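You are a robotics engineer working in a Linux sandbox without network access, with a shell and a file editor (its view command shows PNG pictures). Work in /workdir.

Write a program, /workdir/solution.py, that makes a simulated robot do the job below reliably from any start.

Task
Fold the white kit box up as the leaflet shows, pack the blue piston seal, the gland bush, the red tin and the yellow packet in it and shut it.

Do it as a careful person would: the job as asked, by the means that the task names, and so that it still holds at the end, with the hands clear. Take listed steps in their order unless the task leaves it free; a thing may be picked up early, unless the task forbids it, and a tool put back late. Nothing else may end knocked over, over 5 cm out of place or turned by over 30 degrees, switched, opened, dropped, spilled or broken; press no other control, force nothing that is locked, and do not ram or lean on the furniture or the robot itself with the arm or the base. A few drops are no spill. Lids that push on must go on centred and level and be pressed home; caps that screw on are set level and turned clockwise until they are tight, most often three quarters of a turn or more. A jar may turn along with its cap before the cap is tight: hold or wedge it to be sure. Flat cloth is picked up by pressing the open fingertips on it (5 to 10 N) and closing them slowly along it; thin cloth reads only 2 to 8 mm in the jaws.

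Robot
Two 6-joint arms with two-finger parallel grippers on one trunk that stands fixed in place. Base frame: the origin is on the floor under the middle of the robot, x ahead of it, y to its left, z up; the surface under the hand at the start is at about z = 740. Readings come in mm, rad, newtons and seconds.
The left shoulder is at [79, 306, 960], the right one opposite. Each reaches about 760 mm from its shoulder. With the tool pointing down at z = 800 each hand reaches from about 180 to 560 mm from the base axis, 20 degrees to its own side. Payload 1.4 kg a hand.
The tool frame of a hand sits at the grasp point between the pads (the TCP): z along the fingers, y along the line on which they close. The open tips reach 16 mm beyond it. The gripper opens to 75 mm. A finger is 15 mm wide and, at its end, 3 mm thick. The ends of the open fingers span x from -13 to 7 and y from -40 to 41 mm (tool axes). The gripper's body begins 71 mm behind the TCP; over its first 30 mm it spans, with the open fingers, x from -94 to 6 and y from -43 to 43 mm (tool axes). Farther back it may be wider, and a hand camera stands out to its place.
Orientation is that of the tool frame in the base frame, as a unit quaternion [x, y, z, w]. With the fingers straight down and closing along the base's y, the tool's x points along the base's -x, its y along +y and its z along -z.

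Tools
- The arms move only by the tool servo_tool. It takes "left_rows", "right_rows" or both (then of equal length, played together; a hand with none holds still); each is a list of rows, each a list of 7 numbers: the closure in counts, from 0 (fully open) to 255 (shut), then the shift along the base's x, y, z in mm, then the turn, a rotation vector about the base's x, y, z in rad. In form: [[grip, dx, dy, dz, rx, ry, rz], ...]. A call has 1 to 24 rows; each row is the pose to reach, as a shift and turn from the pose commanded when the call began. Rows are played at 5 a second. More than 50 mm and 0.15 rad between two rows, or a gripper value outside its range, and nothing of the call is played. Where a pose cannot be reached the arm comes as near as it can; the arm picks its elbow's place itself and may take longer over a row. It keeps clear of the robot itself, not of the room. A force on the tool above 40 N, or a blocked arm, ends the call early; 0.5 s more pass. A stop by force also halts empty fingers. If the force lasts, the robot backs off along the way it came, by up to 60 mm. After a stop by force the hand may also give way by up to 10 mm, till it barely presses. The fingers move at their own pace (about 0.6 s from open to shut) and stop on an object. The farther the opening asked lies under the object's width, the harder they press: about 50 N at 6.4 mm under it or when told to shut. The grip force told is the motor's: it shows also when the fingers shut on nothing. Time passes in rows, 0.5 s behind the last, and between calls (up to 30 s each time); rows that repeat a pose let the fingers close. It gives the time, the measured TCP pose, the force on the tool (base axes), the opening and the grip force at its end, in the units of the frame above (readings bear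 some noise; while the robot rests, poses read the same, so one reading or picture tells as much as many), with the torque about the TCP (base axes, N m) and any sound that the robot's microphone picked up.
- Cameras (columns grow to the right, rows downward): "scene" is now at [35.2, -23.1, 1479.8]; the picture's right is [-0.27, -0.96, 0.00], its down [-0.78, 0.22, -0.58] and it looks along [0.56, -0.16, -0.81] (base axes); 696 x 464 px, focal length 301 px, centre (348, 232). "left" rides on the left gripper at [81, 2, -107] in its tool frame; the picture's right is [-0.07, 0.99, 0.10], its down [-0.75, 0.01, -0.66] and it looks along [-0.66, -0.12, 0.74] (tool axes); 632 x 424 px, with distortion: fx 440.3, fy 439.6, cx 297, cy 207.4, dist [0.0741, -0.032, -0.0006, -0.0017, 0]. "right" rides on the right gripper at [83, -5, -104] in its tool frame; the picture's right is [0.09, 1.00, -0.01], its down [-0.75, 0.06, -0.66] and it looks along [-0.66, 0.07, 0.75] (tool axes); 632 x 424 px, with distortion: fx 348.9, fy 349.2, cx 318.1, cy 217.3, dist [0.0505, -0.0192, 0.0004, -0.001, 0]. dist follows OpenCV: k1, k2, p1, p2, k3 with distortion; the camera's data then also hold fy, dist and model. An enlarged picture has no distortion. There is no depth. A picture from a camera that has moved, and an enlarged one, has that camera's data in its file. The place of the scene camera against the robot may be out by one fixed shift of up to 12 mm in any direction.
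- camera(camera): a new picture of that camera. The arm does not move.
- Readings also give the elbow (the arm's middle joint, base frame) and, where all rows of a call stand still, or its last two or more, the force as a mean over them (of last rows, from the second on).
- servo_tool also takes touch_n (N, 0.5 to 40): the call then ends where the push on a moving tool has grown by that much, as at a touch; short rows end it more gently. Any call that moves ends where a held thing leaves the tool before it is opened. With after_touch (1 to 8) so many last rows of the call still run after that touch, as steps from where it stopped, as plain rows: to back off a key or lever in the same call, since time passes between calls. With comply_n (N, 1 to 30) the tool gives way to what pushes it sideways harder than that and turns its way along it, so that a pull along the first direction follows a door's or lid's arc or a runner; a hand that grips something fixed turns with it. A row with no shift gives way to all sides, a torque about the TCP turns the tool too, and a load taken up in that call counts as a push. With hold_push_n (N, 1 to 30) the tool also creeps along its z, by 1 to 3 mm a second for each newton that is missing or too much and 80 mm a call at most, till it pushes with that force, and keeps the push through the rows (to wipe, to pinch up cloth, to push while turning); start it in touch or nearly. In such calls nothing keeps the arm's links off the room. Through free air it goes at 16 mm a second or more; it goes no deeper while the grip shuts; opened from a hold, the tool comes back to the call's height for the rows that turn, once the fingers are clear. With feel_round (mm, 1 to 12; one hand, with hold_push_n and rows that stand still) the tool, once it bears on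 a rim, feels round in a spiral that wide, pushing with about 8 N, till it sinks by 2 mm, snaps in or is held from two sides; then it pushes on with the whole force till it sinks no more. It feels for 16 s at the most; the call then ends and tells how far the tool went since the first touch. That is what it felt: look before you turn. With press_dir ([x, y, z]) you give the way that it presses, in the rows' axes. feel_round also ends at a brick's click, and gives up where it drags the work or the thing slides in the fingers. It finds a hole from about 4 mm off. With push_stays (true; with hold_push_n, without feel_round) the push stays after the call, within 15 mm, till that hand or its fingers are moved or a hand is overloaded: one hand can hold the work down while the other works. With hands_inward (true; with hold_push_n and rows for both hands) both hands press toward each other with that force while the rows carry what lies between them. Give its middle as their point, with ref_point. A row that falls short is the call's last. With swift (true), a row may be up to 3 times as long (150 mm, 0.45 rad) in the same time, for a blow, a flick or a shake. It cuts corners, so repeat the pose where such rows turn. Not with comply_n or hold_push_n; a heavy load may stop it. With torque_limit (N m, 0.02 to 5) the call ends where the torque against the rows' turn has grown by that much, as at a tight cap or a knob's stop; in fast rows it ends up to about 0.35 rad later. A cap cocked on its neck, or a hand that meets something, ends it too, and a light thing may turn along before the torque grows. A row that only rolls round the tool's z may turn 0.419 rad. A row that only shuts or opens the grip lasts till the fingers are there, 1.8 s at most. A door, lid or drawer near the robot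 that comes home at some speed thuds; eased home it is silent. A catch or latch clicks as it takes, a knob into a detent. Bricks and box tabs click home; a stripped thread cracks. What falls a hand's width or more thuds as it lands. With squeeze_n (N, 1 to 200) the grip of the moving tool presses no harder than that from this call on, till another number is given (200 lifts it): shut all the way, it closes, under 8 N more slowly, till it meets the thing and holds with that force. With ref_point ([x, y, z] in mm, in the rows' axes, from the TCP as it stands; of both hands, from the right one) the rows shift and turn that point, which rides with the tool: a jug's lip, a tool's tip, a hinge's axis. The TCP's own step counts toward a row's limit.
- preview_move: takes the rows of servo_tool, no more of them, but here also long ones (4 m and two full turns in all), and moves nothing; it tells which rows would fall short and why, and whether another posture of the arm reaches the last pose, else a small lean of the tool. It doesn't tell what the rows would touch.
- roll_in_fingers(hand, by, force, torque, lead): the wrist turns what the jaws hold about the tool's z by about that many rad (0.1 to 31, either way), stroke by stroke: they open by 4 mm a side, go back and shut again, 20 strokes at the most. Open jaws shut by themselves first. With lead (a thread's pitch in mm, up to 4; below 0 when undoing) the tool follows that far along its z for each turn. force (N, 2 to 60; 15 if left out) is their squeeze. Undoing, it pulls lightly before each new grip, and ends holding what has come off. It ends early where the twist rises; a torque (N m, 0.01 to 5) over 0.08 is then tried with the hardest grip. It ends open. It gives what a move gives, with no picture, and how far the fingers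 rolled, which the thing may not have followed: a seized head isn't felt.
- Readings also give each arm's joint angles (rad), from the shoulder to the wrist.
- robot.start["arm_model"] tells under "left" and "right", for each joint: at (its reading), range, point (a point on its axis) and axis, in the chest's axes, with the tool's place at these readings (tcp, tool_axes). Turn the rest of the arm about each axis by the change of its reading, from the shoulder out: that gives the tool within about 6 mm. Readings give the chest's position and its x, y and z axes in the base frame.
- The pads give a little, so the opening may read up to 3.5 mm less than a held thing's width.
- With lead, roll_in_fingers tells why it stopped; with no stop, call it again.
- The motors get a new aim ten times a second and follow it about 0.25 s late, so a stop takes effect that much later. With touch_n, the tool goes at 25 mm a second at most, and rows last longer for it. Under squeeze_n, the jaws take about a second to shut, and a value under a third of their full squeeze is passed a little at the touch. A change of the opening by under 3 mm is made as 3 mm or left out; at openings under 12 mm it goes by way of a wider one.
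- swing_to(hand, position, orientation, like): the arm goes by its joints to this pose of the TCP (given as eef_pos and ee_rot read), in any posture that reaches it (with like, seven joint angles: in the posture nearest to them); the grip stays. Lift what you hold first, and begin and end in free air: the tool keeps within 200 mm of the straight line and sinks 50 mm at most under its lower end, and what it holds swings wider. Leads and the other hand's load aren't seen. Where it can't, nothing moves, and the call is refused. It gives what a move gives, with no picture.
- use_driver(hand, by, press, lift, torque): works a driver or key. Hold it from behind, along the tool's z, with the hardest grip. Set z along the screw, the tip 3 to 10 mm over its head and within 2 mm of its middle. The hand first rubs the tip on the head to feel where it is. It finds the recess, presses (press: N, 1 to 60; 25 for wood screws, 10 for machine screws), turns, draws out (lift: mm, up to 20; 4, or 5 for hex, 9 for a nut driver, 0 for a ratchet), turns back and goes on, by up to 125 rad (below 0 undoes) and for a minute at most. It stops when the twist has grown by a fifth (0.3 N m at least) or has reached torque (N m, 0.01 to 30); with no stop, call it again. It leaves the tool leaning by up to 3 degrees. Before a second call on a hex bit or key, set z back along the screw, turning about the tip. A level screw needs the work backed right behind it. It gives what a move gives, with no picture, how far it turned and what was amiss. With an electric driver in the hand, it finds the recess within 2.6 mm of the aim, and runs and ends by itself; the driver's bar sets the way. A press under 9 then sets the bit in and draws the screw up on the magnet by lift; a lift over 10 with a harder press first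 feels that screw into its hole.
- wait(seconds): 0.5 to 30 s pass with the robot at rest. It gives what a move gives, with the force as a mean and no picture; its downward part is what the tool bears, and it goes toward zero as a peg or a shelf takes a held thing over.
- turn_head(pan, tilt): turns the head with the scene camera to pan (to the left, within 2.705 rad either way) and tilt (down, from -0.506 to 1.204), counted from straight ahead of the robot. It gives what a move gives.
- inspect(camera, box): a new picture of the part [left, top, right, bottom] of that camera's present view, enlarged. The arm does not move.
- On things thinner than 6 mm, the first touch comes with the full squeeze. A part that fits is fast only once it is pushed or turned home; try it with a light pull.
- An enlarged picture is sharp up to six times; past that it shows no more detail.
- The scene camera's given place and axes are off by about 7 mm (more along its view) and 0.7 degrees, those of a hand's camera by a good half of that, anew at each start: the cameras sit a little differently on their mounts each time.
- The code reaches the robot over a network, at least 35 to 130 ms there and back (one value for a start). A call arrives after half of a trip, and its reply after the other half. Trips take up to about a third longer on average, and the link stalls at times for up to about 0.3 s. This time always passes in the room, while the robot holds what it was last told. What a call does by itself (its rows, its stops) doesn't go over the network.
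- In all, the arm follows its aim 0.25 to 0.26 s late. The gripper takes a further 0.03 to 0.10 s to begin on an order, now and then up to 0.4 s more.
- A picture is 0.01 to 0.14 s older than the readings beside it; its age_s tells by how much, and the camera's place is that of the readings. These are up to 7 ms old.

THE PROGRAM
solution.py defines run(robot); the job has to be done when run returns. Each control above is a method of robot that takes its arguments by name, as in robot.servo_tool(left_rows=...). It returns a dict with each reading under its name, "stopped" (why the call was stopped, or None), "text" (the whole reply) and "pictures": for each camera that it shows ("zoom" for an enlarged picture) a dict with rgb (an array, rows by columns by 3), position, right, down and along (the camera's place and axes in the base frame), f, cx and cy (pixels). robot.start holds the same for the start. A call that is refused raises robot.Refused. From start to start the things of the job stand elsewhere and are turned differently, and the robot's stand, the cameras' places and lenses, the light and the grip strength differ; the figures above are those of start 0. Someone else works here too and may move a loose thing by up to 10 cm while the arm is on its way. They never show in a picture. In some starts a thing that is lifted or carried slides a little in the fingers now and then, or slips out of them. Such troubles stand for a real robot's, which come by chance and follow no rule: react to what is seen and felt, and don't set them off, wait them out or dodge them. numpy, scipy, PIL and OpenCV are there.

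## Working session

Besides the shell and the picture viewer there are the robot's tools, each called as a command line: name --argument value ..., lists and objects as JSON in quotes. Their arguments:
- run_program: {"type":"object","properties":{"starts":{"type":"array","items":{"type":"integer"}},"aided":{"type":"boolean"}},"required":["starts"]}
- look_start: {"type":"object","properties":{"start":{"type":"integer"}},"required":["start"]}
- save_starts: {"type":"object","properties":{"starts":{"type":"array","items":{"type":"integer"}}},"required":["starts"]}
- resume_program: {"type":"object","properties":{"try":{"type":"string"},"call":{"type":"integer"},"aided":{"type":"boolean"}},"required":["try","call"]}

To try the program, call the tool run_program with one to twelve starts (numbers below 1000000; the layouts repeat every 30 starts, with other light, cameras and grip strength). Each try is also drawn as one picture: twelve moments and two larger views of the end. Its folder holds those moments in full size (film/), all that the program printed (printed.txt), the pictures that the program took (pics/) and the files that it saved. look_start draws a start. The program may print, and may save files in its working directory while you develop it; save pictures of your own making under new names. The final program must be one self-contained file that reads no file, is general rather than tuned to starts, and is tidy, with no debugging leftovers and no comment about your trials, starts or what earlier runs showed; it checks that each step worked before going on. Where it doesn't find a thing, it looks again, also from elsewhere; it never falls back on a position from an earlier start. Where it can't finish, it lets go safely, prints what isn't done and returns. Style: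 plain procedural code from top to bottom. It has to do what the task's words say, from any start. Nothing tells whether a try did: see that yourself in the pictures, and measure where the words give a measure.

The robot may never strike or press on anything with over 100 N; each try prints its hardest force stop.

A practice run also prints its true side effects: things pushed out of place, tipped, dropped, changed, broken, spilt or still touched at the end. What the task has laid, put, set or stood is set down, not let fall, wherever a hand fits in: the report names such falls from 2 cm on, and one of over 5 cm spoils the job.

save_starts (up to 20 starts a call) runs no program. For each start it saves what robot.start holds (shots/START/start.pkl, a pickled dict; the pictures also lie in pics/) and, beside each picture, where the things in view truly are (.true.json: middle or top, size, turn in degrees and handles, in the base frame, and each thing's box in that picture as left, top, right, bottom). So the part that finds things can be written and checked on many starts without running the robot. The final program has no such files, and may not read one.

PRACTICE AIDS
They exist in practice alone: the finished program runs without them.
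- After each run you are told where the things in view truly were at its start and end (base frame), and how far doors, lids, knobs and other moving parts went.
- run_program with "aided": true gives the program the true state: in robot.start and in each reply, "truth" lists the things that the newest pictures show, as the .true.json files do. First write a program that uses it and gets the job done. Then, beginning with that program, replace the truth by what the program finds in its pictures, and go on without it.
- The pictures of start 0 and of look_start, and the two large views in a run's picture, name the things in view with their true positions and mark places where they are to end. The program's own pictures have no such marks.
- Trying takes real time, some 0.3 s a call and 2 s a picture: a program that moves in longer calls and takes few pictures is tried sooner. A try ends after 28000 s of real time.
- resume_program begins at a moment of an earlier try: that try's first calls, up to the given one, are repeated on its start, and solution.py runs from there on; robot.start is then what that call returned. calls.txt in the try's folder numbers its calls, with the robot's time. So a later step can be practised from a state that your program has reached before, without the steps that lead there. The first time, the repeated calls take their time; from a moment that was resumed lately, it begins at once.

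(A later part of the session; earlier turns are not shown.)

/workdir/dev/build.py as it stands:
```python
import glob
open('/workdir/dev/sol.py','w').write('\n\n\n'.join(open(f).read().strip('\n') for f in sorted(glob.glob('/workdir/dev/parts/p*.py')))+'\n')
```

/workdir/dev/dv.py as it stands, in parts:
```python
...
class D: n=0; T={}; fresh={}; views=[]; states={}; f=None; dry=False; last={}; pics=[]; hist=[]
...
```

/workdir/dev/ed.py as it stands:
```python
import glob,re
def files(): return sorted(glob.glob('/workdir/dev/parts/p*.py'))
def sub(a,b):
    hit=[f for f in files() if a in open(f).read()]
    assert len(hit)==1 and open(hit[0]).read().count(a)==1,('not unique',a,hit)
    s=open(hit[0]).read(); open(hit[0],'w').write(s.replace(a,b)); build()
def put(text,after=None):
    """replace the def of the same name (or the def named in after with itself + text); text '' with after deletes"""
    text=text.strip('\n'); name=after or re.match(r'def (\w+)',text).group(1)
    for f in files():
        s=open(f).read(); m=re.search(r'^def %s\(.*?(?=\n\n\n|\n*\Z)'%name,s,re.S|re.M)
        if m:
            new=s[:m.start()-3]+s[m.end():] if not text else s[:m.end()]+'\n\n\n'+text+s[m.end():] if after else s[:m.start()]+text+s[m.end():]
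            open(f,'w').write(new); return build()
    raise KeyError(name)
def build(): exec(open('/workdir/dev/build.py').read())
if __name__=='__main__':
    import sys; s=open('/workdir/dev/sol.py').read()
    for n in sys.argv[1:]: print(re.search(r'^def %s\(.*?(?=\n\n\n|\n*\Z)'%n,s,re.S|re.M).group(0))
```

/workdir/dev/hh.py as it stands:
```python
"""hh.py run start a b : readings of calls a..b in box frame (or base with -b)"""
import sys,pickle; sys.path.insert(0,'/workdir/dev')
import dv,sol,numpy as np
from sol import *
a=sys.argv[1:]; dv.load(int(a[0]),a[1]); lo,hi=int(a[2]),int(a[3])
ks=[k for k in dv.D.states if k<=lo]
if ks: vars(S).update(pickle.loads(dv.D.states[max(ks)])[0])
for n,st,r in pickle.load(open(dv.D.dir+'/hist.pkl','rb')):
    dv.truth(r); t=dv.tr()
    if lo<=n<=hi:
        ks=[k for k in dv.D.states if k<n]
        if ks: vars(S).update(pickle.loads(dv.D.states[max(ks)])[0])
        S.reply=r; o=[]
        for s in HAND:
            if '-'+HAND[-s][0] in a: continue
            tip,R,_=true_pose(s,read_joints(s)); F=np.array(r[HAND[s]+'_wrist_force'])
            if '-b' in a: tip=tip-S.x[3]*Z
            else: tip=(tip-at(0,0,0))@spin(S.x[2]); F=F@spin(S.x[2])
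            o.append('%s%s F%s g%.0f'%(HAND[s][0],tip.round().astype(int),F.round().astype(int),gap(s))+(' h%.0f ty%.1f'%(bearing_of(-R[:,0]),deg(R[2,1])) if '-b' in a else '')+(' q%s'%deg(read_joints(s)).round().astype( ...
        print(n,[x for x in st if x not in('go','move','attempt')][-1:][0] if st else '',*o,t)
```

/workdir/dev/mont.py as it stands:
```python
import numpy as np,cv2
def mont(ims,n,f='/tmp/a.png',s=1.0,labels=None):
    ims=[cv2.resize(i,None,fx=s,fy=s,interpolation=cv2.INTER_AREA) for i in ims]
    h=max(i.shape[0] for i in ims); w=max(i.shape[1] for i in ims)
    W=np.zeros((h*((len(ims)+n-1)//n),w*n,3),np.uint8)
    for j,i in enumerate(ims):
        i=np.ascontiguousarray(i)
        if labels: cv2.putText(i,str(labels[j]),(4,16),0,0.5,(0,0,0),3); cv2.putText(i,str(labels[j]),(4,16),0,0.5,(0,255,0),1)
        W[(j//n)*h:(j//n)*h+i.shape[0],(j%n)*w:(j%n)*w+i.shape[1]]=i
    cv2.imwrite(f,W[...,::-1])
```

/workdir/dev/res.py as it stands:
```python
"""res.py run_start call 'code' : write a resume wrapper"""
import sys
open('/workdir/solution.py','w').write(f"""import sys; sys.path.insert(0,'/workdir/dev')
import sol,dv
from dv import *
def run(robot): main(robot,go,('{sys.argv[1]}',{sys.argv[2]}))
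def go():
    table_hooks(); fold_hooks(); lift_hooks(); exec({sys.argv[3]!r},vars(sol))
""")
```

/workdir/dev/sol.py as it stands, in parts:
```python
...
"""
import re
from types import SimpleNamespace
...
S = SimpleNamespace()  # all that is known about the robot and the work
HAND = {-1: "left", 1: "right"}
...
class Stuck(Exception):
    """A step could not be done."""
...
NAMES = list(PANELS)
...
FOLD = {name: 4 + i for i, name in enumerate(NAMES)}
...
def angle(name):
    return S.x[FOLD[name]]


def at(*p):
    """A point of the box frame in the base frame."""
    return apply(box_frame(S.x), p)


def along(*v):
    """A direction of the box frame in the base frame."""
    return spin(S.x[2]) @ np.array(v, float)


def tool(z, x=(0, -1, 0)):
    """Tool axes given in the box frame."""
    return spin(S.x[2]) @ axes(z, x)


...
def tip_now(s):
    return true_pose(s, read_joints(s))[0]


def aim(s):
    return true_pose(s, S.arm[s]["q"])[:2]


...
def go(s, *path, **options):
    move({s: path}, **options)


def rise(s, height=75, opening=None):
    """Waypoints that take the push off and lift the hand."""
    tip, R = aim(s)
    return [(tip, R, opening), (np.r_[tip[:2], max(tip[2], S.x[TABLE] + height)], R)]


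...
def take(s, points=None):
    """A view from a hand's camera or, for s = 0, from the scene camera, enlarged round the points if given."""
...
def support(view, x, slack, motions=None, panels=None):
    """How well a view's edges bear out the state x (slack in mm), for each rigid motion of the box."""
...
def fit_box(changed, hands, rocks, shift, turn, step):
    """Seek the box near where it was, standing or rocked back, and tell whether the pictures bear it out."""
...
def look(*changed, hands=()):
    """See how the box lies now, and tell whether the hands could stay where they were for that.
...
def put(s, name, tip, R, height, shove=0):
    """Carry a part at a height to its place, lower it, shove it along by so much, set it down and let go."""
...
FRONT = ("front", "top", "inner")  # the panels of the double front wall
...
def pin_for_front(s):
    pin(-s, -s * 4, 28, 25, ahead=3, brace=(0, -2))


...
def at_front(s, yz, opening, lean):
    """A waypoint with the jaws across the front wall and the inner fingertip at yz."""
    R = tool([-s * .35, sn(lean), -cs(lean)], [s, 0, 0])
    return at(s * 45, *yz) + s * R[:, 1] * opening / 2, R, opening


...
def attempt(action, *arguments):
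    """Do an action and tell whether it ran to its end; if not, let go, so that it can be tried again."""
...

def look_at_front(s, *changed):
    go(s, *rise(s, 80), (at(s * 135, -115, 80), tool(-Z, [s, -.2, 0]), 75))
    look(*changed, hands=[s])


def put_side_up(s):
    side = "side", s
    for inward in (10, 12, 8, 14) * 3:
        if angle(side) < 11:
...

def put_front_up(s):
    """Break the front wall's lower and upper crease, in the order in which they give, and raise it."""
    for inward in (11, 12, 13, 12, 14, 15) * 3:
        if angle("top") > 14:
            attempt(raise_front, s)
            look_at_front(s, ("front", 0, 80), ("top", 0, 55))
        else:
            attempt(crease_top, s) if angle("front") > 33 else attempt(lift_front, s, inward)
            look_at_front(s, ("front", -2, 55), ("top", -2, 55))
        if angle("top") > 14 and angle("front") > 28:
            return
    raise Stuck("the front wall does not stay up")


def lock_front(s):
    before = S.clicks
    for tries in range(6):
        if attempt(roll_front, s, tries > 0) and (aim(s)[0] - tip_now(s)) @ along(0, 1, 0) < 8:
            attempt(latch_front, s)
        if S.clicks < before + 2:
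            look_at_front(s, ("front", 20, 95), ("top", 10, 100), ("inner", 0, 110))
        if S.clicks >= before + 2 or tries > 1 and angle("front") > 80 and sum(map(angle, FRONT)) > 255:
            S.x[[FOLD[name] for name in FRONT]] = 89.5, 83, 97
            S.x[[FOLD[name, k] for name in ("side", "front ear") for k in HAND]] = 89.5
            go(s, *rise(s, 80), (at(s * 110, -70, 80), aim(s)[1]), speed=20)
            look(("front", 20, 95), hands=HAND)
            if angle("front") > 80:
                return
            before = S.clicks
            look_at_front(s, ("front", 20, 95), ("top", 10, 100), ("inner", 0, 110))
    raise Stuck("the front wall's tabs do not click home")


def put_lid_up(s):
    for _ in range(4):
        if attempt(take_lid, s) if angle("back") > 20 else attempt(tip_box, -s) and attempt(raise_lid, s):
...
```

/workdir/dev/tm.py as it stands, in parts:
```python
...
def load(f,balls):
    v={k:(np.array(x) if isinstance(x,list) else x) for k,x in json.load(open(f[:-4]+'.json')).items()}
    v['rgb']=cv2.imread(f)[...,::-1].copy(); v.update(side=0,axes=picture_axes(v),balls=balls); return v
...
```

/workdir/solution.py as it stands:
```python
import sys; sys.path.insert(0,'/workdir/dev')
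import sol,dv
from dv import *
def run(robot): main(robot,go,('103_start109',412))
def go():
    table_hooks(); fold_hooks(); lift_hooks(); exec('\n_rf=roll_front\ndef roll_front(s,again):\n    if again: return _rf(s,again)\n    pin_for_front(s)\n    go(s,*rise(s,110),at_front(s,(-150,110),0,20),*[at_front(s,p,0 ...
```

```bash
cd /workdir && python3 dev/ed.py fit_box refine; cat dev/rl.py; sed -n '/^def edge_points/,/^def refine/p' dev/sol.py
```

```text
def fit_box(changed, hands, rocks, shift, turn, step):
    """Seek the box near where it was, standing or rocked back, and tell whether the pictures bear it out."""
    spread, start, fits = np.r_[6, 6, 3, np.zeros(len(S.x) - 3)], S.x.copy(), []
    spread[ROCK:SCENE.start] = abs(start[ROCK:SCENE.start]) > 10
    for name, low, high in changed:
        start[FOLD[name]], spread[FOLD[name]] = (low + high) / 2, min(5, (high - low) / 8)
    P = edge_points(start, S.overview["position"])[0][(EDGES[:, 2] < 150) | (start[FOLD["back"]] > 10)]
    views = [take(0, np.vstack([P + d * (shift + 5) for d in np.vstack([np.eye(3), -np.eye(3)])]))]
    views += [take(s) for s in hands]
    for rock in rocks:
        start[ROCK], start[FOLD["back"]], spread[ROCK] = rock, rock or start[FOLD["back"]], rock > 0
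        x = seek_pose(views, start, shift, turn, step)
        for reaches in [(6, 4, 3), (2.5, 2, 2)]:
            for fold in changed:
                x = seek_angle(views, x, *fold)
            x, _, share = refine(views, x, np.diag(spread ** 2), reaches, play=2)
        fits.append((share, x))
    share, x = max(fits, key=lambda fit: fit[0])
    x[UPRIGHT] = np.minimum(x[UPRIGHT], 93)
    if share > .5:
        S.x = x
    return share > .5
def refine(views, x, cov, reaches=(4, 3, 2, 1.2, 1.2), start=None, play=.5):
    """Fit the state to the views' edges (reaches in mm). Gives the state, its covariance and the share that fits."""
    n, prior = len(x), np.r_[x, np.zeros(6 * len(views))]
    wobble = [(play + .15 * v["load"] if v["side"] else .05) * np.array([1, 1, 1, .3, .3, .3]) for v in views]
    P = np.diag(np.r_[np.zeros(n), np.concatenate(wobble) ** 2])
    P[:n, :n] = cov
    y = np.concatenate([x if start is None else start] + [v.get("wobble", np.zeros(6)) for v in views])
    loose = [i for i in range(SCENE.start) if cov[i, i] > 0]
    for reach in reaches:
        H, g, shown, fitting = np.zeros_like(P), np.zeros(len(y)), np.zeros(len(NAMES)), np.zeros(len(NAMES))
        for i, view in enumerate(views):
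            own = slice(n + 6 * i, n + 6 * i + 6)
            view["wobble"] = y[own]
            eye, R = camera_pose(view, y)
            pixels = max(2, reach * pixels_per_mm(view))
            k, seen, normal, found = measure_edges(view, y, eye, R, pixels)
            points = edge_points(y, eye)[0][k]
            miss = ((seen - project(view, eye, R, points)) * normal).sum(1)
            J = np.zeros((len(k), len(y)))
            for j in loose + list(np.r_[ARM.get(view["side"], SCENE), own]):
                z = y + .01 * (np.arange(len(y)) == j)
                if j in loose:
                    u = project(view, eye, R, edge_points(z, eye)[0][k])
                else:
                    u = project(view, *camera_pose(view, z, z[own]), points)
                J[:, j] = (miss - ((seen - u) * normal).sum(1)) / .01
            weight = found * (abs(J).max(1, initial=0) < 200) * np.where(EDGES[k, 5] > 0, .1, .5) \
                / (1 + (miss / (.3 * pixels)) ** 2)
            H += J.T @ (J * weight[:, None])
            g += J.T @ (weight * (miss + J @ (y - prior)))
            panel, cut = EDGES[k, 0].astype(int), EDGES[k, 5] == 0
            shown += np.bincount(panel, cut, len(NAMES))
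            fitting += np.bincount(panel, cut & found & (abs(miss) < .7 * pixels), len(NAMES))
        after = np.linalg.solve(np.eye(len(y)) + P @ H, P)
        y = prior + after @ g
    return y[:n], (after + after.T)[:n, :n] / 2, fitting.sum() / (shown.sum() + 10)
"""replay looks: rl.py run start [n,..]"""
import sys,pickle,time; sys.path.insert(0,'/workdir/dev')
import dv,sol,numpy as np
from dv import D,S
from mont import mont
def replay(run,start,only=None,edit=None,quiet=False):
    V={v['n']:v for v in dv.load(run,start)}; ims=[]
    for n,a,k,x in pickle.load(open(D.dir+'/looks.pkl','rb')):
        if only and not any(0<o-n<=1+len(k.get('hands',[])) for o in only): continue
        S.x=x.copy(); q=[V[n+1+i] for i in range(1+len(k.get('hands',[]))) if n+1+i in V]; vs=list(q)
        if edit: a,k=edit(n,a,k)
        def take(*b):
            if not q: raise sol.Stuck()
            return q.pop(0)
        sol.take=take; sol.let_go=take; t=time.time(); D.T=vs[-1]['T']; ok=''
        try: sol.look(*a,**k)
        except sol.Stuck: S.x=D.fit; ok='FAIL'
        out=['%s%d/%d'%(dv.AB[t],round(sol.angle(nm)),round(D.T[t]['now'])) for t,nm in dv.SH.items() if t in D.T and nm in[c[0] for c in a] and (not quiet or abs(sol.angle(nm)-D.T[t]['now'])>7)]
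        if out or ok or not quiet: print(start,vs[-1]['n'],ok,'%.2f'%D.share,dv.gauge()[:3],*out,*(['rock%d'%S.x[4]] if S.x[4] else []),end=' ; ')
        ims+=[dv.draw(v,S.x) for v in vs]
    print()
    if only: mont(ims,3,s=.8)
dv.hook('refine',lambda r,*a,**k:(setattr(D,'share',r[2]),setattr(D,'fit',r[0])))
if __name__=='__main__':
    a=sys.argv[1:]; replay(int(a[0]),a[1],[int(x) for x in a[2].split(',')] if len(a)>2 else None)
def edge_points(x, eye):
    """Where the borders of the faces turned to the eye lie, their directions, and the way out of each face."""
    F = panel_frames(x)[EDGES[:, 0].astype(int)]
    P = np.einsum("nij,nj->ni", F[:, :3, :2], EDGES[:, 1:3]) + CARD * F[:, :3, 2] + F[:, :3, 3]
    D = np.einsum("nij,nj->ni", F[:, :3, :2], EDGES[:, 3:5])
    out = np.cross(D, F[:, :3, 2])
    face = np.sign(((eye - P) * F[:, :3, 2]).sum(1))[:, None]
    fold = np.clip(x[EDGES[:, 5].astype(int)] * (EDGES[:, 5] > 0) / 90, 0, 1)[:, None]
    return P + CARD * (face * F[:, :3, 2] - np.where(face > 0, 1, -.3) * fold * out), D, out


def arm_balls(s, own_camera=False):
    """Balls (x, y, z, radius) that cover an arm."""
    tip, R, joints = true_pose(s, read_joints(s))
    balls = [(-44, 0, -120, 62), (-44, 0, -170, 50), (-44, 0, -215, 52), (-44, 0, -255, 62)]
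    if not own_camera:
        balls += [(95, 0, -143, 34), (55, 0, -146, 18), (25, 0, -146, 18)]
    for x, y, z, r in [(0, 2, -4, 9), (-4, 3, -15, 13), (-12, 4, -30, 21), (-8, 8, -50, 20), (-38, 8, -52, 24),
                       (-12, 12, -76, 26), (-62, 12, -80, 32)]:
        balls += [(x, k * (y + gap(s) / 2), z, r) for k in (-1, 1)]
    balls = np.array(balls, float)
    balls[:, :3] = tip + balls[:, :3] @ R.T
    links = np.vstack([np.linspace(joints[1], joints[2], 8), np.linspace(joints[2], joints[3], 8)])
    wrist = balls[1, :3] - 60 * unit(np.cross(forward(s, read_joints(s))[3][3], R[:, 2]))
    return np.vstack([balls, np.c_[links, [66] * 16], [*wrist, 48]])


def hidden(view, eye, P):
    """Which points an arm or the trunk hides from the eye."""
    rays, centres = unit(P - eye), view["balls"][:, :3] - eye
    far = rays @ centres.T
    meets = (centres ** 2).sum(1) - far ** 2 < view["balls"][:, 3] ** 2
    behind = (meets & (far > 0) & (far < norm(P - eye, axis=1)[:, None])).any(1)
    return behind | (view["side"] == 0) & (eye[0] + rays[:, 0] / rays[:, 2] * (880 - eye[2]) < 165)


def picture_axes(picture):
    return Rotation.from_matrix(np.c_[picture["right"], picture["down"], picture["along"]]).as_matrix()


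def camera_pose(view, x, wobble=None):
    """The true place and axes of the camera that took a view; its wobble is what is off in this view alone."""
    s, wobble = view["side"], view.get("wobble", np.zeros(6)) if wobble is None else wobble
    if s:
        (tip, R, _), c = true_pose(s, view["q"], x), x[ARM[s]]
        eye, R = tip + R @ (S.mount[s][0] - TIP + c[11:14]), R @ rot(rad(c[14:17])) @ S.mount[s][1]
    else:
        eye, R = view["position"] + x[SCENE][:3], rot(rad(x[SCENE][3:])) @ view["axes"]
    return eye + wobble[:3], rot(rad(wobble[3:])) @ R


def project(view, eye, R, P):
    """The pixels of points; what lies behind or far beside the camera lands outside the picture."""
    D = (P - eye) @ R
    x, y = (D[..., i] / np.maximum(D[..., 2], 1) for i in (0, 1))
    if "dist" in view:
        k1, k2, p1, p2 = view["dist"][:4]
        r = np.minimum(x * x + y * y, 2)
        k = 1 + k1 * r + k2 * r * r
        x, y = x * k + 2 * p1 * x * y + p2 * (r + 2 * x * x), y * k + p1 * (r + 2 * y * y) + 2 * p2 * x * y
    return np.stack([view["cx"] + view["f"] * x, view["cy"] + view.get("fy", view["f"]) * y], -1)


def in_picture(view, u, margin=5):
    return ((u > margin) & (u < np.array(view["rgb"].shape[1::-1]) - 1 - margin)).all(-1)


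def take(s, points=None):
    """A view from a hand's camera or, for s = 0, from the scene camera, enlarged round the points if given."""
    name = HAND.get(s, "scene")
    if points is None:
        view = dict(call("camera", camera=name)["pictures"][name])
    else:
        u = project(S.overview, *camera_pose(S.overview, S.x), points)
        size = np.array(S.overview["rgb"].shape[1::-1])
        half = size * np.clip(((np.ptp(u, axis=0) + 16) / size).max(), 1 / 6, .9) / 2
        middle = np.clip((u.min(0) + u.max(0)) / 2, half, size - half)
        view = dict(call("inspect", camera=name, box=np.r_[middle - half, middle + half].tolist())["pictures"]["zoom"])
    view.update(side=s, axes=picture_axes(view), balls=np.vstack([arm_balls(k, k == s) for k in HAND]))
    if s:
        R = view["axes"] @ S.mount[s][1].T
        view["q"] = inverse(s, view["position"] - R @ S.mount[s][0], R, read_joints(s))[0]
        view["load"] = norm(S.arm[s]["push"])
    return view


def channels(view):
    """How white and how warm each pixel is: shaded card can be as dark as the table, but not as coloured."""
    if "channels" not in view:
        rgb = cv2.GaussianBlur(view["rgb"].astype(np.float32), (0, 0), .9)
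        view["channels"] = np.dstack([np.log(.7 * rgb.min(2) + .3 * rgb.mean(2) + 25),
                                      1.5 * np.log((rgb[..., 0] + 25) / (rgb[..., 2] + 25))])
    return view["channels"]


def edge_maps(view, slack):
    """How clearly an edge passes within slack pixels of each pixel (0 to 1), for sixteen directions of its normal.

    The first set of maps, for creases, takes any edge; the second favours those that are whiter on the inside.
    """
    def clearness(g):
        g = np.maximum(g, 0)
        g = cv2.dilate(cv2.blur(g / (g + .008), (3, 3)), np.ones((2 * (slack // 2) + 1,) * 2))
        return cv2.GaussianBlur(g, (0, 0), slack / 2)

    slack = max(1, int(round(slack)))
    if ("maps", slack) not in view:
        smooth = cv2.GaussianBlur(channels(view), (0, 0), 1)
        gx, gy = cv2.Sobel(smooth, -1, 1, 0) / 8, cv2.Sobel(smooth, -1, 0, 1) / 8
        grain = 1.5 * np.median(np.hypot(gx, gy)[::4, ::4], (0, 1))
        maps = view["maps", slack] = np.zeros((2, 16, *gx.shape[:2]), np.float32)
        for i, a in enumerate(np.arange(8, dtype=np.float32) * 22.5):
            across = gx * cs(a) + gy * sn(a)
            g = abs(across) - 1.2 * abs(gy * cs(a) - gx * sn(a)) - grain
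            g, falling = np.maximum(g[..., 0], g[..., 1]), across[..., 0] < .7 * across[..., 1]
            maps[:, i::8] = clearness(g)
            maps[1, i::8] = (maps[1, i::8] + [clearness(g * falling), clearness(g * ~falling)]) / 2
    return view["maps", slack]


def visible_edges(view, x, eye, R):
    """The edge points that the view should show: indices, points, image normals, and whether the cut face shows."""
    P, D, out = edge_points(x, eye)
    u = project(view, eye, R, P)
    crease = EDGES[:, 5].astype(int)
    k = np.flatnonzero(in_picture(view, u) & ((P - eye) @ R[:, 2] > 40) & ((crease == 0) | (x[crease] > 25)))
    k = k[~hidden(view, eye, P[k])]
    for i, M in enumerate(np.linalg.inv(panel_frames(x))):
        a, b = apply(M, eye) - CARD * Z, apply(M, P[k]) - CARD * Z
        hit = a[:2] + (b[:, :2] - a[:2]) * (a[2] / (a[2] - b[:, 2] + 1e-9))[:, None]
        col, row = np.clip(hit + [140.5, 180.5], 0, [279, 479]).astype(int).T
        k = k[(LABELS[row, col] != i) | (b[:, 2] * np.sign(a[2]) > -.5)]
    t = unit(project(view, eye, R, P[k] + D[k]) - u[k])
    n = np.c_[t[:, 1], -t[:, 0]]
    n *= np.where(((project(view, eye, R, P[k] + out[k]) - u[k]) * n).sum(1) < 0, -1, 1)[:, None]
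    return k, P[k], n, (crease[k] == 0) & ((unit(eye - P[k]) * out[k]).sum(1) > .15)


def pixels_per_mm(view):
    return view["f"] / norm(view["position"] - at(0, 30, 20))


def support(view, x, slack, motions=None, panels=None):
    """How well a view's edges bear out the state x (slack in mm), for each rigid motion of the box."""
    eye, R = camera_pose(view, x)
    k, P, n, _ = visible_edges(view, x, eye, R)
    cut = 1 * (EDGES[k, 5] == 0)
    weight = .5 + .5 * cut
    if panels is not None:
        keep = np.isin(EDGES[k, 0], panels)
        crowding = np.exp((unit(P[keep] - eye) @ unit(P - eye).T - 1) * ((P - eye) ** 2).sum(1) / 2.5 ** 2).sum(1)
        P, n, cut, weight = P[keep], n[keep], cut[keep], 1 / crowding
    maps = edge_maps(view, slack * pixels_per_mm(view))
    way = np.round(np.arctan2(n[:, 1], n[:, 0]) / np.pi * 8).astype(int) % 16
    P = P[None] if motions is None else P @ motions[:, :3, :3].transpose(0, 2, 1) + motions[:, None, :3, 3]
    u = project(view, eye, R, P)
    inside = in_picture(view, u, 1)
    u = np.where(inside[..., None], u + .5, 0).astype(int)
    return ((maps[cut, way, u[..., 1], u[..., 0]] - .25) * inside) @ weight


def measure_edges(view, x, eye, R, reach):
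    """Find the picture's edge near each visible edge point: indices, pixels, normals, found."""
    k, P, n, cut = visible_edges(view, x, eye, R)
    u, steps = project(view, eye, R, P), np.arange(-reach - 1.5, reach + 1.6, .5)
    U = u[:, None, None] + steps[:, None, None] * n[:, None, None] \
        + np.array([-3, -1, 1, 3])[:, None] * (n @ [[0, 1], [-1, 0]])[:, None, None]
    white, warm = (map_coordinates(channels(view)[..., i], [U[..., 1], U[..., 0]], order=1, mode="nearest")
                   for i in (0, 1))
    v = np.exp(white).mean(2)
    drop = (v[:, :-2] - v[:, 2:]) / v.max(1, keepdims=True, initial=1)
    flat = (P[:, 2] < x[TABLE] + 4) & (EDGES[k, 5] == 0)
    warming = (warm[:, 2:] - warm[:, :-2]).mean(2) * .7 * ~flat[:, None]
    drop = np.where((cut | flat)[:, None], drop + warming, np.hypot(drop, warming))
    rows = np.arange(len(k))
    j = (drop * (1 - .5 * (steps[1:-1] / (reach + 1)) ** 2))[:, 1:-1].argmax(1) + 1
    a, b, c = drop[rows, j - 1], drop[rows, j], drop[rows, j + 1]
    offset = steps[j + 1] + .5 * np.clip(.5 * (a - c) / (a - 2 * b + c - 1e-9), -1, 1)
    return k, u + offset[:, None] * n, n, (b > .012) & (b >= a) & (b >= c)


def refine(views, x, cov, reaches=(4, 3, 2, 1.2, 1.2), start=None, play=.5):
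```

```bash
cd /workdir && python3 dev/ed.py seek_angle; cat > /tmp/t8.py <<'EOF'
import sys,pickle,glob; sys.path.insert(0,'/workdir/dev')
for f in sorted(glob.glob('/workdir/runs/*/looks.pkl')):
    L=[n for n,a,k,x in pickle.load(open(f,'rb')) if any(c[0]=='inner' for c in a)]
    if L: print(f.split('/')[3],L)
EOF
python3 /tmp/t8.py; python3 dev/rl.py 104 109 431,479
```

```text
def seek_angle(views, x, name, low, high):
    """The state with one fold at the angle that the views show. A box on its lid rocks with its back wall."""
    family = [name]
    for other, panel in PANELS.items():
        family += [other] * (panel[0] in family)
    tried = np.tile(x, (int((high - low) / (1 if name in ("back", "lid") else 2.5)) + 1, 1))
    tried[:, FOLD[name]] = np.linspace(low, high, len(tried))
    if name == "back" and x[ROCK]:
        tried[:, ROCK], family = tried[:, FOLD[name]], NAMES
    scores = [sum(support(view, y, 2, panels=[NAMES.index(k) for k in family])[0] for view in views) for y in tried]
    return tried[np.argmax(scores - .3 * np.linspace(-1, 1, len(tried)) ** 2)]
063_start5 [161]
065_start16 [218]
067_start14 [307]
067_start24 [362]
067_start4 [330]
067_start6 [270]
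075_start0 [345]
075_start10 [208]
075_start24 [336]
075_start25 [202]
075_start6 [246]
082_start18 [397]
083_start10 [639, 688, 754]
083_start7 [634, 683, 735, 786, 837, 888]
096_start65 [416, 465, 516, 565, 616, 667]
097_start65 [475]
098_start65 [453, 490, 527, 564, 601, 638]
104_start109 [430, 478, 532, 562, 616, 646]
109 432 FAIL 0.45 [ 9.4 -3.7  0.3] F68/47 T51/47 I31/1 ; 109 480 FAIL 0.24 [-25.3   1.3  -3.3] F24/16 T73/36 I105/-1 ; 
```

View /tmp/a.png

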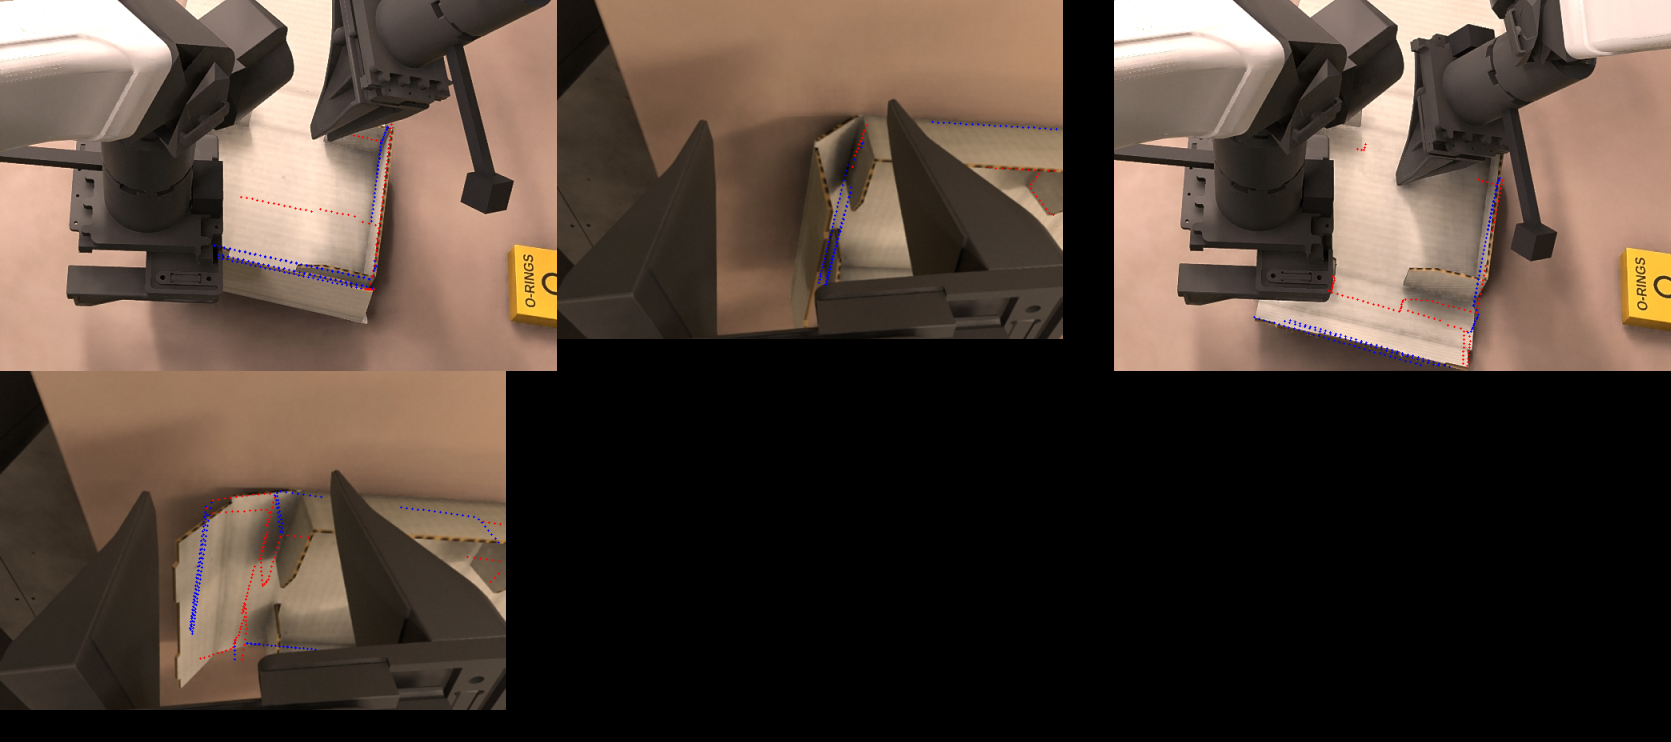

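```bash
cd /workdir/dev && head -22 sol.py && cat > /tmp/e1.py <<'EOF'
from ed import *
put('''def likely_front(views):
    """The angles of the three front panels, which have either sprung back part of the way or stayed rolled up."""
    def score(folds):
        x = S.x.copy()
        x[[FOLD[name] for name in FRONT]] = folds
        return sum(support(view, x, 3, panels=panels)[0] for view in views)

    panels = [NAMES.index(name) for name in (*FRONT, ("front ear", -1), ("front ear", 1))]
    sprung = [folds for folds in product(range(0, 61, 5), range(10, 75, 8), range(0, 81, 20)) if sum(folds[1:]) < 135]
    return max(sprung + [(89, top, both - top) for top in (20, 85) for both in (150, 165, 180)], key=score)
''',after='seek_angle')
EOF
PYTHONPATH=. python3 /tmp/e1.py; sed -i 's/^import re$/import re\nfrom itertools import product/' parts/p1.py; python3 -c "
from ed import *
sub('def likely_front(views):','def likely_front(views): ')
sub('def likely_front(views): ','def likely_front(views):')"; cd ..; cat > /tmp/t8.py <<'EOF'
import sys,pickle,glob,time; sys.path.insert(0,'/workdir/dev')
import dv,sol,numpy as np
from dv import D,S
from multiprocessing import Pool
def one(c):
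    run,start=c; o=[]
    V={v['n']:v for v in dv.load(run,start)}
    for n,a,k,x in pickle.load(open(D.dir+'/looks.pkl','rb')):
        if not any(c[0]=='front' for c in a) or n+2 not in V: continue
        if run in(83,96,97,98,104) and start in('10','7','65','109') and not any(c[0]=='inner' for c in a): continue
        S.x=x.copy(); vs=[V[n+1],V[n+2]]; T=vs[-1]['T']; t=time.time()
        f=sol.likely_front(vs); t=time.time()-t
        q=list(vs); sol.take=lambda *a:q.pop(0)
        ok=sol.fit_box([(nm,a-d,a+d) for nm,a,d in zip(sol.FRONT,f,(8,14,14))],[-1],{0},24,12,4)
        tr=[round(T[k]['now']) for k in('front wall','wall top','inner wall')]; e=[round(sol.angle(k)) for k in sol.FRONT]
        bad=abs(e[0]-tr[0])>8 or abs(sum(e)-sum(tr))>15 or not ok
        o.append(f'\n  {n} {f} {e} true {tr} {ok}' if bad else '.')
    return f'{run}_{start} {t:.1f}s '+''.join(o)
if __name__=='__main__':
    for r in Pool(6).map(one,[(82,'18'),(83,'10'),(83,'7'),(96,'65'),(97,'65'),(98,'65'),(104,'109'),(103,'101'),(103,'109')]+[(96,str(s)) for s in (61,62,64,67,68,70,71,72,75,79,85)]): print(r)
EOF
OMP_NUM_THREADS=1 python3 /tmp/t8.py 2>&1 | tail -60
```

```text
Shell command timed out.
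Tool interaction exceeded 880.0 seconds.
```

```bash

```

```text
(no output)
```

```bash
cd /workdir; pgrep -af "t8.py" | head; nproc; free -g | head -2; head -14 dev/sol.py; grep -c "def likely_front" dev/sol.py
```

```text
2
               total        used        free      shared  buff/cache   available
Mem:               3           0           3           0           0           3
"""Fold the flat kit box, pack the four parts in it and shut it.

Lengths are in mm, forces in N and fold angles in degrees. A hand is named by
its side s: -1 is left, +1 is right. The box frame has its origin under the
middle of the floor panel, x to the right, y toward the lid and z up.
"""
import re
from itertools import product
from types import SimpleNamespace

import cv2
import numpy as np
from scipy.ndimage import binary_fill_holes, distance_transform_edt, label, map_coordinates
from scipy.optimize import linear_sum_assignment, lsq_linear
1
```

```bash
cd /workdir; python3 - <<'EOF'
s=open('/tmp/t8.py').read()
s=s.replace("Pool(6).map(","map(").replace("print(r)","print(r,flush=True)").replace("(61,62,64,67,68,70,71,72,75,79,85)","(61,64,72,79)")
s=s.replace("        o.append(f'\\n","        [v.pop(k) for v in vs for k in list(v) if k=='channels' or k[0]=='maps']\n        o.append(f'\\n")
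open('/tmp/t8.py','w').write(s)
EOF
OMP_NUM_THREADS=1 timeout 550 python3 /tmp/t8.py 2>&1 | tail -60
```

```text
82_18 2.7s ........
  397 (89, 85, 80) [89, 85, 74] true [90, 74, 104] True.
83_10 2.9s .
  688 (25, 34, 80) [53, 26, 72] true [46, 14, 80] False.
83_7 2.8s ......
96_65 3.0s ......
97_65 2.8s .
98_65 3.0s ......
104_109 2.5s ......
103_101 3.2s ....
103_109 3.0s ....
96_61 3.0s ....
96_64 2.9s ..
  680 (89, 85, 95) [90, 99, 97] true [89, 85, 94] True
96_72 3.3s ....
96_79 3.0s ....
```

```bash
cd /workdir/dev && cat > /tmp/e1.py <<'EOF'
from ed import *
put('''def look_at_front(s, *changed):
    """Look at the front panels from the side; with no folds given, they may stand in any way."""
    go(s, *rise(s, 80), (at(s * 135, -115, 80), tool(-Z, [s, -.2, 0]), 75))
    if not changed:
        folds = likely_front([take(0, np.array([at(*p) for p in product((-120, 120), (-180, 90), (0, 80))])), take(s)])
        changed = [(name, fold - d, fold + d) for name, fold, d in zip(FRONT, folds, (8, 14, 14))]
    look(*changed, hands=[s])
''')
put('''def put_front_up(s):
    """Break the front wall's lower and upper crease, in the order in which they give, and raise it."""
    for inward in (11, 12, 13, 12, 14, 15) * 3:
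        if angle("top") + angle("inner") > 14:
            attempt(raise_front, s)
            look_at_front(s, ("front", 0, 80), ("top", 0, 55))
        else:
            attempt(crease_top, s) if angle("front") > 33 else attempt(lift_front, s, inward)
            look_at_front(s, ("front", -2, 55), ("top", -2, 55))
        if angle("top") + angle("inner") > 14 and angle("front") > 28:
            return
    raise Stuck("the front wall does not stay up")
''')
put('''def lock_front(s):
    """Roll the front wall up and latch it: both tabs have to click, and the wall has to stand by itself."""
    before = S.clicks
    for tries in range(6):
        if angle("front") < 28 and sum(map(angle, FRONT)) < 70:
            put_front_up(s)
        if attempt(roll_front, s, tries > 0) and (aim(s)[0] - tip_now(s)) @ along(0, 1, 0) < 8:
            attempt(latch_front, s)
        if S.clicks < before + 2:
            look_at_front(s)
        if S.clicks >= before + 2 or tries > 1 and angle("front") > 80 and sum(map(angle, FRONT)) > 255:
            S.x[[FOLD[name] for name in FRONT]] = 89.5, 83, 97
            S.x[[FOLD[name, k] for name in ("side", "front ear") for k in HAND]] = 89.5
            go(s, *rise(s, 80), (at(s * 110, -70, 80), aim(s)[1]), speed=20)
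            look(("front", 20, 95), hands=HAND)
            if angle("front") > 80:
                return
            before = S.clicks
            look_at_front(s)
    raise Stuck("the front wall's tabs do not click home")
''')
EOF
PYTHONPATH=. python3 /tmp/e1.py; cd ..; cat > /tmp/code.txt <<'EOF'
_rf=roll_front
def roll_front(s,again):
    if again: return _rf(s,again)
    pin_for_front(s)
    go(s,*rise(s,110),at_front(s,(-150,110),0,20),*[at_front(s,p,0,20) for p in [(-145,64),(-127,64),(-95,76),(-75,78),(-58,72),(-50,62),(-46,48),(-46,39),(-46,39)]],speed=10)
    go(s,*[at_front(s,p,0,20) for p in [(-50,60),(-75,75),(-120,75)]],speed=10)
    raise Stuck("test")
lock_front(-1)
EOF
python3 dev/res.py 103_start109 412 "$(cat /tmp/code.txt)"; awk 'length>120' dev/sol.py
```

```text
(no output)
```

resume_program --try "103_start109" --call 412 --aided true

```text
start 109: the program ran to its end; ended at 432 s after 72 calls; force stops 0; side effects: none; picture: runs/105_start109/film.png
truly, at the start (base frame, mm): white kit box middle [507.0, -129.0, 746.0], turned -120.0 degrees; blue piston seal middle [487.0, 108.0, 752.0], turned -118.0 degrees; white kit box inside top [508.0, -130.0, 747.0], turned -120.0 degrees; gland bush middle [387.0, 191.0, 753.0], turned 19.0 degrees; red tin middle [445.0, -426.0, 753.0], turned 14.0 degrees; yellow packet middle [306.0, -287.0, 753.0], turned 54.0 degrees; white kit box inner wall middle [379.0, -54.0, 746.0], turned to 0.0 degrees (shut 90.0, open 0.0); white kit box wall top middle [401.0, -67.0, 746.0], turned to -0.0 degrees (shut 90.0, open 0.0); white kit box right front ear middle [366.0, -173.0, 746.0], turned to -0.0 degrees (shut 90.0, open 0.0); white kit box front wall middle [423.0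, -80.0, 746.0], turned to -0.0 degrees (shut 90.0, open 0.0); white kit box right side middle [452.0, -223.0, 746.0], turned to 0.0 degrees (shut 90.0, open 0.0); white kit box left front ear middle [476.0, 15.0, 746.0], turned to -0.0 degrees (shut 90.0, open 0.0); white kit box right back ear middle [535.0, -272.0, 746.0], turned to 0.0 degrees (shut 90.0, open 0.0); white kit box left side middle [562.0, -35.0, 746.0], turned to 0.0 degrees (shut 90.0, open 0.0); white kit box back wall middle [590.0, -178.0, 746.0], turned to -0.0 degrees (shut 90.0, open 0.0); white kit box right lid wing middle [622.0, -311.0, 746.0], turned to 0.0 degrees (shut 90.0, open 0.0)
truly, at the end (base frame, mm): white kit box middle [421.0, -129.0, 746.0], turned -103.0 degrees; blue piston seal middle [357.0, 315.0, 752.0], turned -91.0 degrees; white kit box inside top [423.0, -130.0, 747.0], turned -103.0 degrees; gland bush middle [387.0, 191.0, 753.0], turned 19.0 degrees; red tin middle [445.0, -426.0, 753.0], turned 14.0 degrees; yellow packet middle [343.0, -342.0, 753.0], turned -9.0 degrees; white kit box left front ear middle [365.0, -57.0, 768.0], turned to 89.6 degrees (shut 90.0, open 0.0); white kit box left side middle [440.0, -45.0, 768.0], turned to 91.0 degrees (shut 90.0, open 0.0); white kit box wall top middle [352.0, -113.0, 791.0], turned to 85.6 degrees (shut 90.0, open 0.0); white kit box inner wall middle [356.0, -114.0, 769.0], turned to 93.5 degrees (shut 90.0, open 0.0); white kit box front wall middle [349.0, -113.0, 768.0], turned to 89.4 degrees (shut 90.0, open 0.0); white kit box right side middle [402.0, -213.0, 768.0], turned to 90.0 degrees (shut 90.0, open 0.0); white kit box left back ear middle [504.0, -86.0, 768.0], turned to 89.6 degrees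 (shut 90.0, open 0.0); white kit box right front ear middle [339.0, -170.0, 768.0], turned to 89.6 degrees (shut 90.0, open 0.0); white kit box right back ear middle [477.0, -204.0, 768.0], turned to 89.4 degrees (shut 90.0, open 0.0); white kit box back wall middle [516.0, -151.0, 746.0], turned to -0.3 degrees (shut 90.0, open 0.0)
truly, parts that move: white kit box inner wall turns from 90 (shut) to 0 (open) degrees: 0 at the start, 0 to 105.8 on the way, 93.5 at the end; white kit box wall top turns from 90 (shut) to 0 (open) degrees: -0 at the start, -0 to 98.6 on the way, 85.6 at the end; white kit box right front ear turns from 90 (shut) to 0 (open) degrees: -0 at the start, -0 to 90.2 on the way, 89.6 at the end; white kit box front wall turns from 90 (shut) to 0 (open) degrees: -0 at the start, -0 to 90.6 on the way, 89.4 at the end; white kit box right side turns from 90 (shut) to 0 (open) degrees: 0 at the start, 0 to 90 on the way, 90 at the end; white kit box left front ear turns from 90 (shut) to 0 (open) degrees: -0 at the start, -0 to 90.2 on the way, 89.6 at the end; white kit box right back ear turns from 90 (shut) to 0 (open) degrees: 0 at the start, 0 to 89.4 on the way, 89.4 at the end; white kit box left side turns from 90 (shut) to 0 (open) degrees: 0 at the start, 0 to 91 on the way, 91 at the end
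```

```bash
cd /workdir && cat runs/105_start109/log.txt; python3 dev/hh.py 105 109 0 470 | grep -v let_go | cut -c1-130
```

```text
PRINT roll_front: test
436 look t387 0.75 [-2.2 -0.2 -0.3] F47/47 T43/41 I-1/2
439 look t394 0.80 [-2.2 -0.3 -0.1]
461 roll_front t411 [421, -130, -103, 0] L91 R90 LF90 RF90 LB90 RB89 F90 T98 I52 | l e[ 0  2 -2] F[ 0 -1 -5] g29
NOTE 473 heard: click, click
484 look t432 0.84 [-2.2 -0.6 -0.2] F89/89
484 end real100 t432 [421, -129, -103, 0] T86 I94
414 lock_front l[ -46 -106   71] F[-1 -3  0] g0 r[ 8 22 -2] F[ 0  2 26] g0 [422, -128, -103, 0] L91 R90 LF90 RF90 LB90 RB89 F50 T3
416 lock_front l[-47 -43  50] F[-1 -1  5] g0 r[ 8 22 -2] F[ 1  2 26] g0 [422, -128, -103, 0] F91 T84 I8
418 lock_front l[ -48 -120   74] F[ 1  3 -1] g0 r[ 8 22 -2] F[ 0  2 28] g0 [422, -128, -103, 0] F47 T41 I2
432 look_at_front l[-136 -115   81] F[-2 -3 -1] g75 r[22 26 90] F[ 1  0 -1] g14 [422, -130, -103, 0] 
438 hold l[-137 -116   81] F[ 0 -2 -1] g75 r[10 20 -1] F[ 1  3 25] g0 [422, -130, -103, 0] 
441 roll_front l[ -46 -113   71] F[-1 -2  0] g0 r[10 20 -2] F[ 0  3 26] g0 [422, -130, -103, 0] 
443 roll_front l[-43 -79  64] F[-2 -4  0] g0 r[10 20 -2] F[ 1  2 26] g0 [422, -130, -103, 0] F71 T49
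445 roll_front l[-42 -94  61] F[1 2 2] g50 r[10 20 -2] F[ 1  3 27] g0 [422, -130, -103, 0] F80 T55
447 roll_front l[-42 -90  50] F[1 1 2] g50 r[10 20 -2] F[ 2  2 27] g0 [422, -130, -103, 0] T58
449 roll_front l[-43 -83  49] F[ 0 -1  3] g44 r[10 20 -2] F[ 0  2 26] g0 [422, -130, -103, 0] F84 T60 I3
451 roll_front l[-44 -73  47] F[ 0 -5  3] g41 r[10 20 -2] F[ 0  2 25] g0 [422, -130, -103, 0] F91 T63
453 roll_front l[-43 -62  44] F[-2 -5  4] g38 r[10 20 -2] F[-1  2 26] g0 [422, -130, -103, 0] T78 I6
455 roll_front l[-42 -57  36] F[-1 -4  5] g35 r[10 20 -2] F[ 0  2 26] g0 [422, -130, -103, 0] T97 I10
457 roll_front l[-44 -57  25] F[-1 -2  8] g35 r[10 20 -2] F[-1  1 27] g0 [422, -130, -103, 0] T99 I28
459 roll_front l[-45 -58  17] F[-1 -2  5] g34 r[10 20 -2] F[ 0  2 27] g0 [422, -130, -103, 0] I40
461 roll_front l[-45 -60  13] F[-1 -2  5] g29 r[10 20 -2] F[ 0  2 27] g0 [421, -130, -103, 0] I52
463 latch_front l[-44 -62  12] F[-1 -3  5] g23 r[10 20 -2] F[ 0  2 27] g0 [421, -130, -103, 0] I60
465 latch_front l[-44 -64  13] F[ 1 -1  5] g20 r[10 20 -2] F[ 0  2 26] g0 [421, -130, -103, 0] F89 T90 I72
467 latch_front l[-44 -65  13] F[ 1 -1  5] g18 r[10 20 -2] F[ 0  3 26] g0 [421, -130, -103, 0] T83 I82
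469 latch_front l[-44 -68  13] F[1 0 4] g13 r[10 20 -2] F[ 1  2 26] g0 [421, -130, -103, 0] T72 I101
```

```bash
cd /workdir && python3 dev/res.py 103_start101 433 '
_rf=roll_front
roll_front=lambda s,again:_rf(s,True)
lock_front(-1)'
```

```text
(no output)
```

resume_program --try "103_start101" --call 433 --aided true

```text
start 101: the program ran to its end; ended at 453 s after 54 calls; force stops 0; side effects: none; picture: runs/106_start101/film.png
truly, at the start (base frame, mm): white kit box middle [448.0, -66.0, 750.0], turned -123.0 degrees; blue piston seal middle [576.0, 135.0, 756.0], turned -129.0 degrees; white kit box inside top [449.0, -67.0, 752.0], turned -123.0 degrees; gland bush middle [542.0, 288.0, 758.0], turned 174.0 degrees; red tin middle [295.0, -173.0, 758.0], turned -42.0 degrees; yellow packet middle [344.0, -364.0, 757.0], turned -32.0 degrees; white kit box right side middle [389.0, -158.0, 750.0], turned to 0.0 degrees (shut 90.0, open 0.0); white kit box right front ear middle [306.0, -105.0, 750.0], turned to -0.0 degrees (shut 90.0, open 0.0); white kit box right back ear middle [470.0, -210.0, 750.0], turned to 0.0 degrees (shut 90.0, open 0.0); white kit box front wall middle [366.0, -14.0, 750.0], turned to -0.0 degrees (shut 90.0, open 0.0); white kit box wall top middle [345.0, 0.0, 750.0], turned to -0.0 degrees (shut 90.0, open 0.0); white kit box back wall middle [529.0, -118.0, 750.0], turned to -0.0 degrees (shut 90.0, open 0.0); white kit box right lid wing middle [556.0, -253.0, 750.0], turned to 0.0 degrees (shut 90.0, open 0.0); white kit box inner wall middle [323.0, 13.0, 750.0], turned to 0.0 degrees (shut 90.0, open 0.0); white kit box lid middle [607.0, -168.0, 750.0], turned to 0.0 degrees (shut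 90.0, open 0.0); white kit box left side middle [507.0, 26.0, 750.0], turned to 0.0 degrees (shut 90.0, open 0.0)
truly, at the end (base frame, mm): white kit box middle [423.0, -122.0, 750.0], turned -102.0 degrees; blue piston seal middle [454.0, 181.0, 756.0], turned -128.0 degrees; white kit box inside top [425.0, -122.0, 752.0], turned -102.0 degrees; red tin middle [440.0, -356.0, 758.0], turned -114.0 degrees; yellow packet middle [344.0, -364.0, 757.0], turned -32.0 degrees; white kit box left front ear middle [366.0, -50.0, 772.0], turned to 89.6 degrees (shut 90.0, open 0.0); white kit box left side middle [441.0, -38.0, 773.0], turned to 91.0 degrees (shut 90.0, open 0.0); white kit box wall top middle [354.0, -106.0, 795.0], turned to 86.2 degrees (shut 90.0, open 0.0); white kit box inner wall middle [357.0, -107.0, 773.0], turned to 92.9 degrees (shut 90.0, open 0.0); white kit box front wall middle [350.0, -106.0, 773.0], turned to 89.4 degrees (shut 90.0, open 0.0); white kit box right side middle [405.0, -206.0, 773.0], turned to 91.0 degrees (shut 90.0, open 0.0); white kit box left back ear middle [505.0, -77.0, 772.0], turned to 90.0 degrees (shut 90.0, open 0.0); white kit box right front ear middle [341.0, -163.0, 772.0], turned to 89.6 degrees (shut 90.0, open 0.0); white kit box right back ear middle [479.0, -196.0, 772.0], turned to 90.0 degrees (shut 90.0, open 0.0); white kit box back wall middle [518.0, -142.0, 750.0], turned to -0.1 degrees (shut 90.0, open 0.0); white kit box right lid wing middle [589.0, -259.0, 750.0], turned to 0.0 degrees (shut 90.0, open 0.0)
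truly, parts that move: white kit box right side turns from 90 (shut) to 0 (open) degrees: 0 at the start, 0 to 160.8 on the way, 91 at the end; white kit box right front ear turns from 90 (shut) to 0 (open) degrees: -0 at the start, -78.1 to 172 on the way, 89.6 at the end; white kit box right back ear turns from 90 (shut) to 0 (open) degrees: 0 at the start, -78.1 to 172 on the way, 90 at the end; white kit box front wall turns from 90 (shut) to 0 (open) degrees: -0 at the start, -0 to 91.5 on the way, 89.4 at the end; white kit box wall top turns from 90 (shut) to 0 (open) degrees: -0 at the start, -0.3 to 97.8 on the way, 86.2 at the end; white kit box back wall turns from 90 (shut) to 0 (open) degrees: -0 at the start, -0.8 to -0 on the way, -0.1 at the end; white kit box right lid wing turns from 90 (shut) to 0 (open) degrees: 0 at the start, 0 to 0 on the way, 0 at the end; white kit box inner wall turns from 90 (shut) to 0 (open) degrees: 0 at the start, -5.1 to 109.3 on the way, 92.9 at the end
```

```bash
cd /workdir && cat runs/106_start101/log.txt; python3 dev/hh.py 106 101 0 475 | grep -v let_go | sed 's/ r\[.*\] / /'; python3 dev/res.py 096_start65 376 '
_rf=roll_front
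roll_front=lambda s,again:_rf(s,True)
lock_front(-1)'
```

```text
455 roll_front t421 [424, -122, -103, 0] L91 R91 LF90 RF90 LB90 RB90 F88 T98 I56 | l e[-3  2 -7] F[ 0  0 -3] g29
STOP 459 stopped in row 2 (left hand): the held thing left the tool; the commanded pose is now the measured one
STOP 463 stopped in row 2 (left hand): the held thing left the tool; the commanded pose is now the measured one
NOTE 479 heard: click, click
487 look t452 0.80 [-5.8 -4.2 -1. ] F88/89
487 end real84 t452 [423, -122, -102, 0] T86 I93
435 roll_front l[ -45 -130   63] F[-1 -1  1] g0 L91 R89 LF91 RF90 LB90 RB90 F45 T9 I13
437 roll_front l[-44 -82  62] F[-1 -5  1] g0 F78 T11 I18
439 roll_front l[-43 -97  59] F[1 2 2] g50 F90 T13
441 roll_front l[-43 -92  47] F[ 1 -1  3] g50 
443 roll_front l[-44 -87  46] F[ 0 -4  4] g44 T16
445 roll_front l[-45 -82  46] F[ -3 -11   7] g41 LF111 RF111 F92 T26 I27
447 roll_front l[-44 -64  44] F[ 0 -5  4] g41 T50 I34
449 roll_front l[-43 -57  39] F[-1 -5  6] g35 LF106 RF106 T62 I42
451 roll_front l[-43 -57  35] F[ 0 -5  9] g35 R90 LF104 RF104 T65 I48
453 roll_front l[-47 -58   9] F[-1 -2  4] g35 LF90 RF90 F88 T97
455 roll_front l[-47 -60   7] F[-1 -3  3] g29 I56
457 latch_front l[-47 -62   7] F[-1 -3  2] g23 T93 I67
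459 latch_front l[-46 -66   9] F[0 0 0] g15 T74 I97
461 latch_front l[-47 -67   8] F[-1 -1  4] g15 
463 latch_front l[-47 -69   5] F[ 0  0 -1] g11 T70 I108
465 latch_front l[-47 -70   5] F[1 3 1] g12 
467 latch_front l[-47 -70   5] F[2 5 4] g9 
469 latch_front l[-47 -72   5] F[1 2 0] g9 T74 I107
471 latch_front l[-47 -72   4] F[0 1 7] g9 
473 latch_front l[-48 -73   3] F[0 1 9] g9 
475 latch_front l[-49 -74   2] F[ 1  2 17] g9 T75 I105
```

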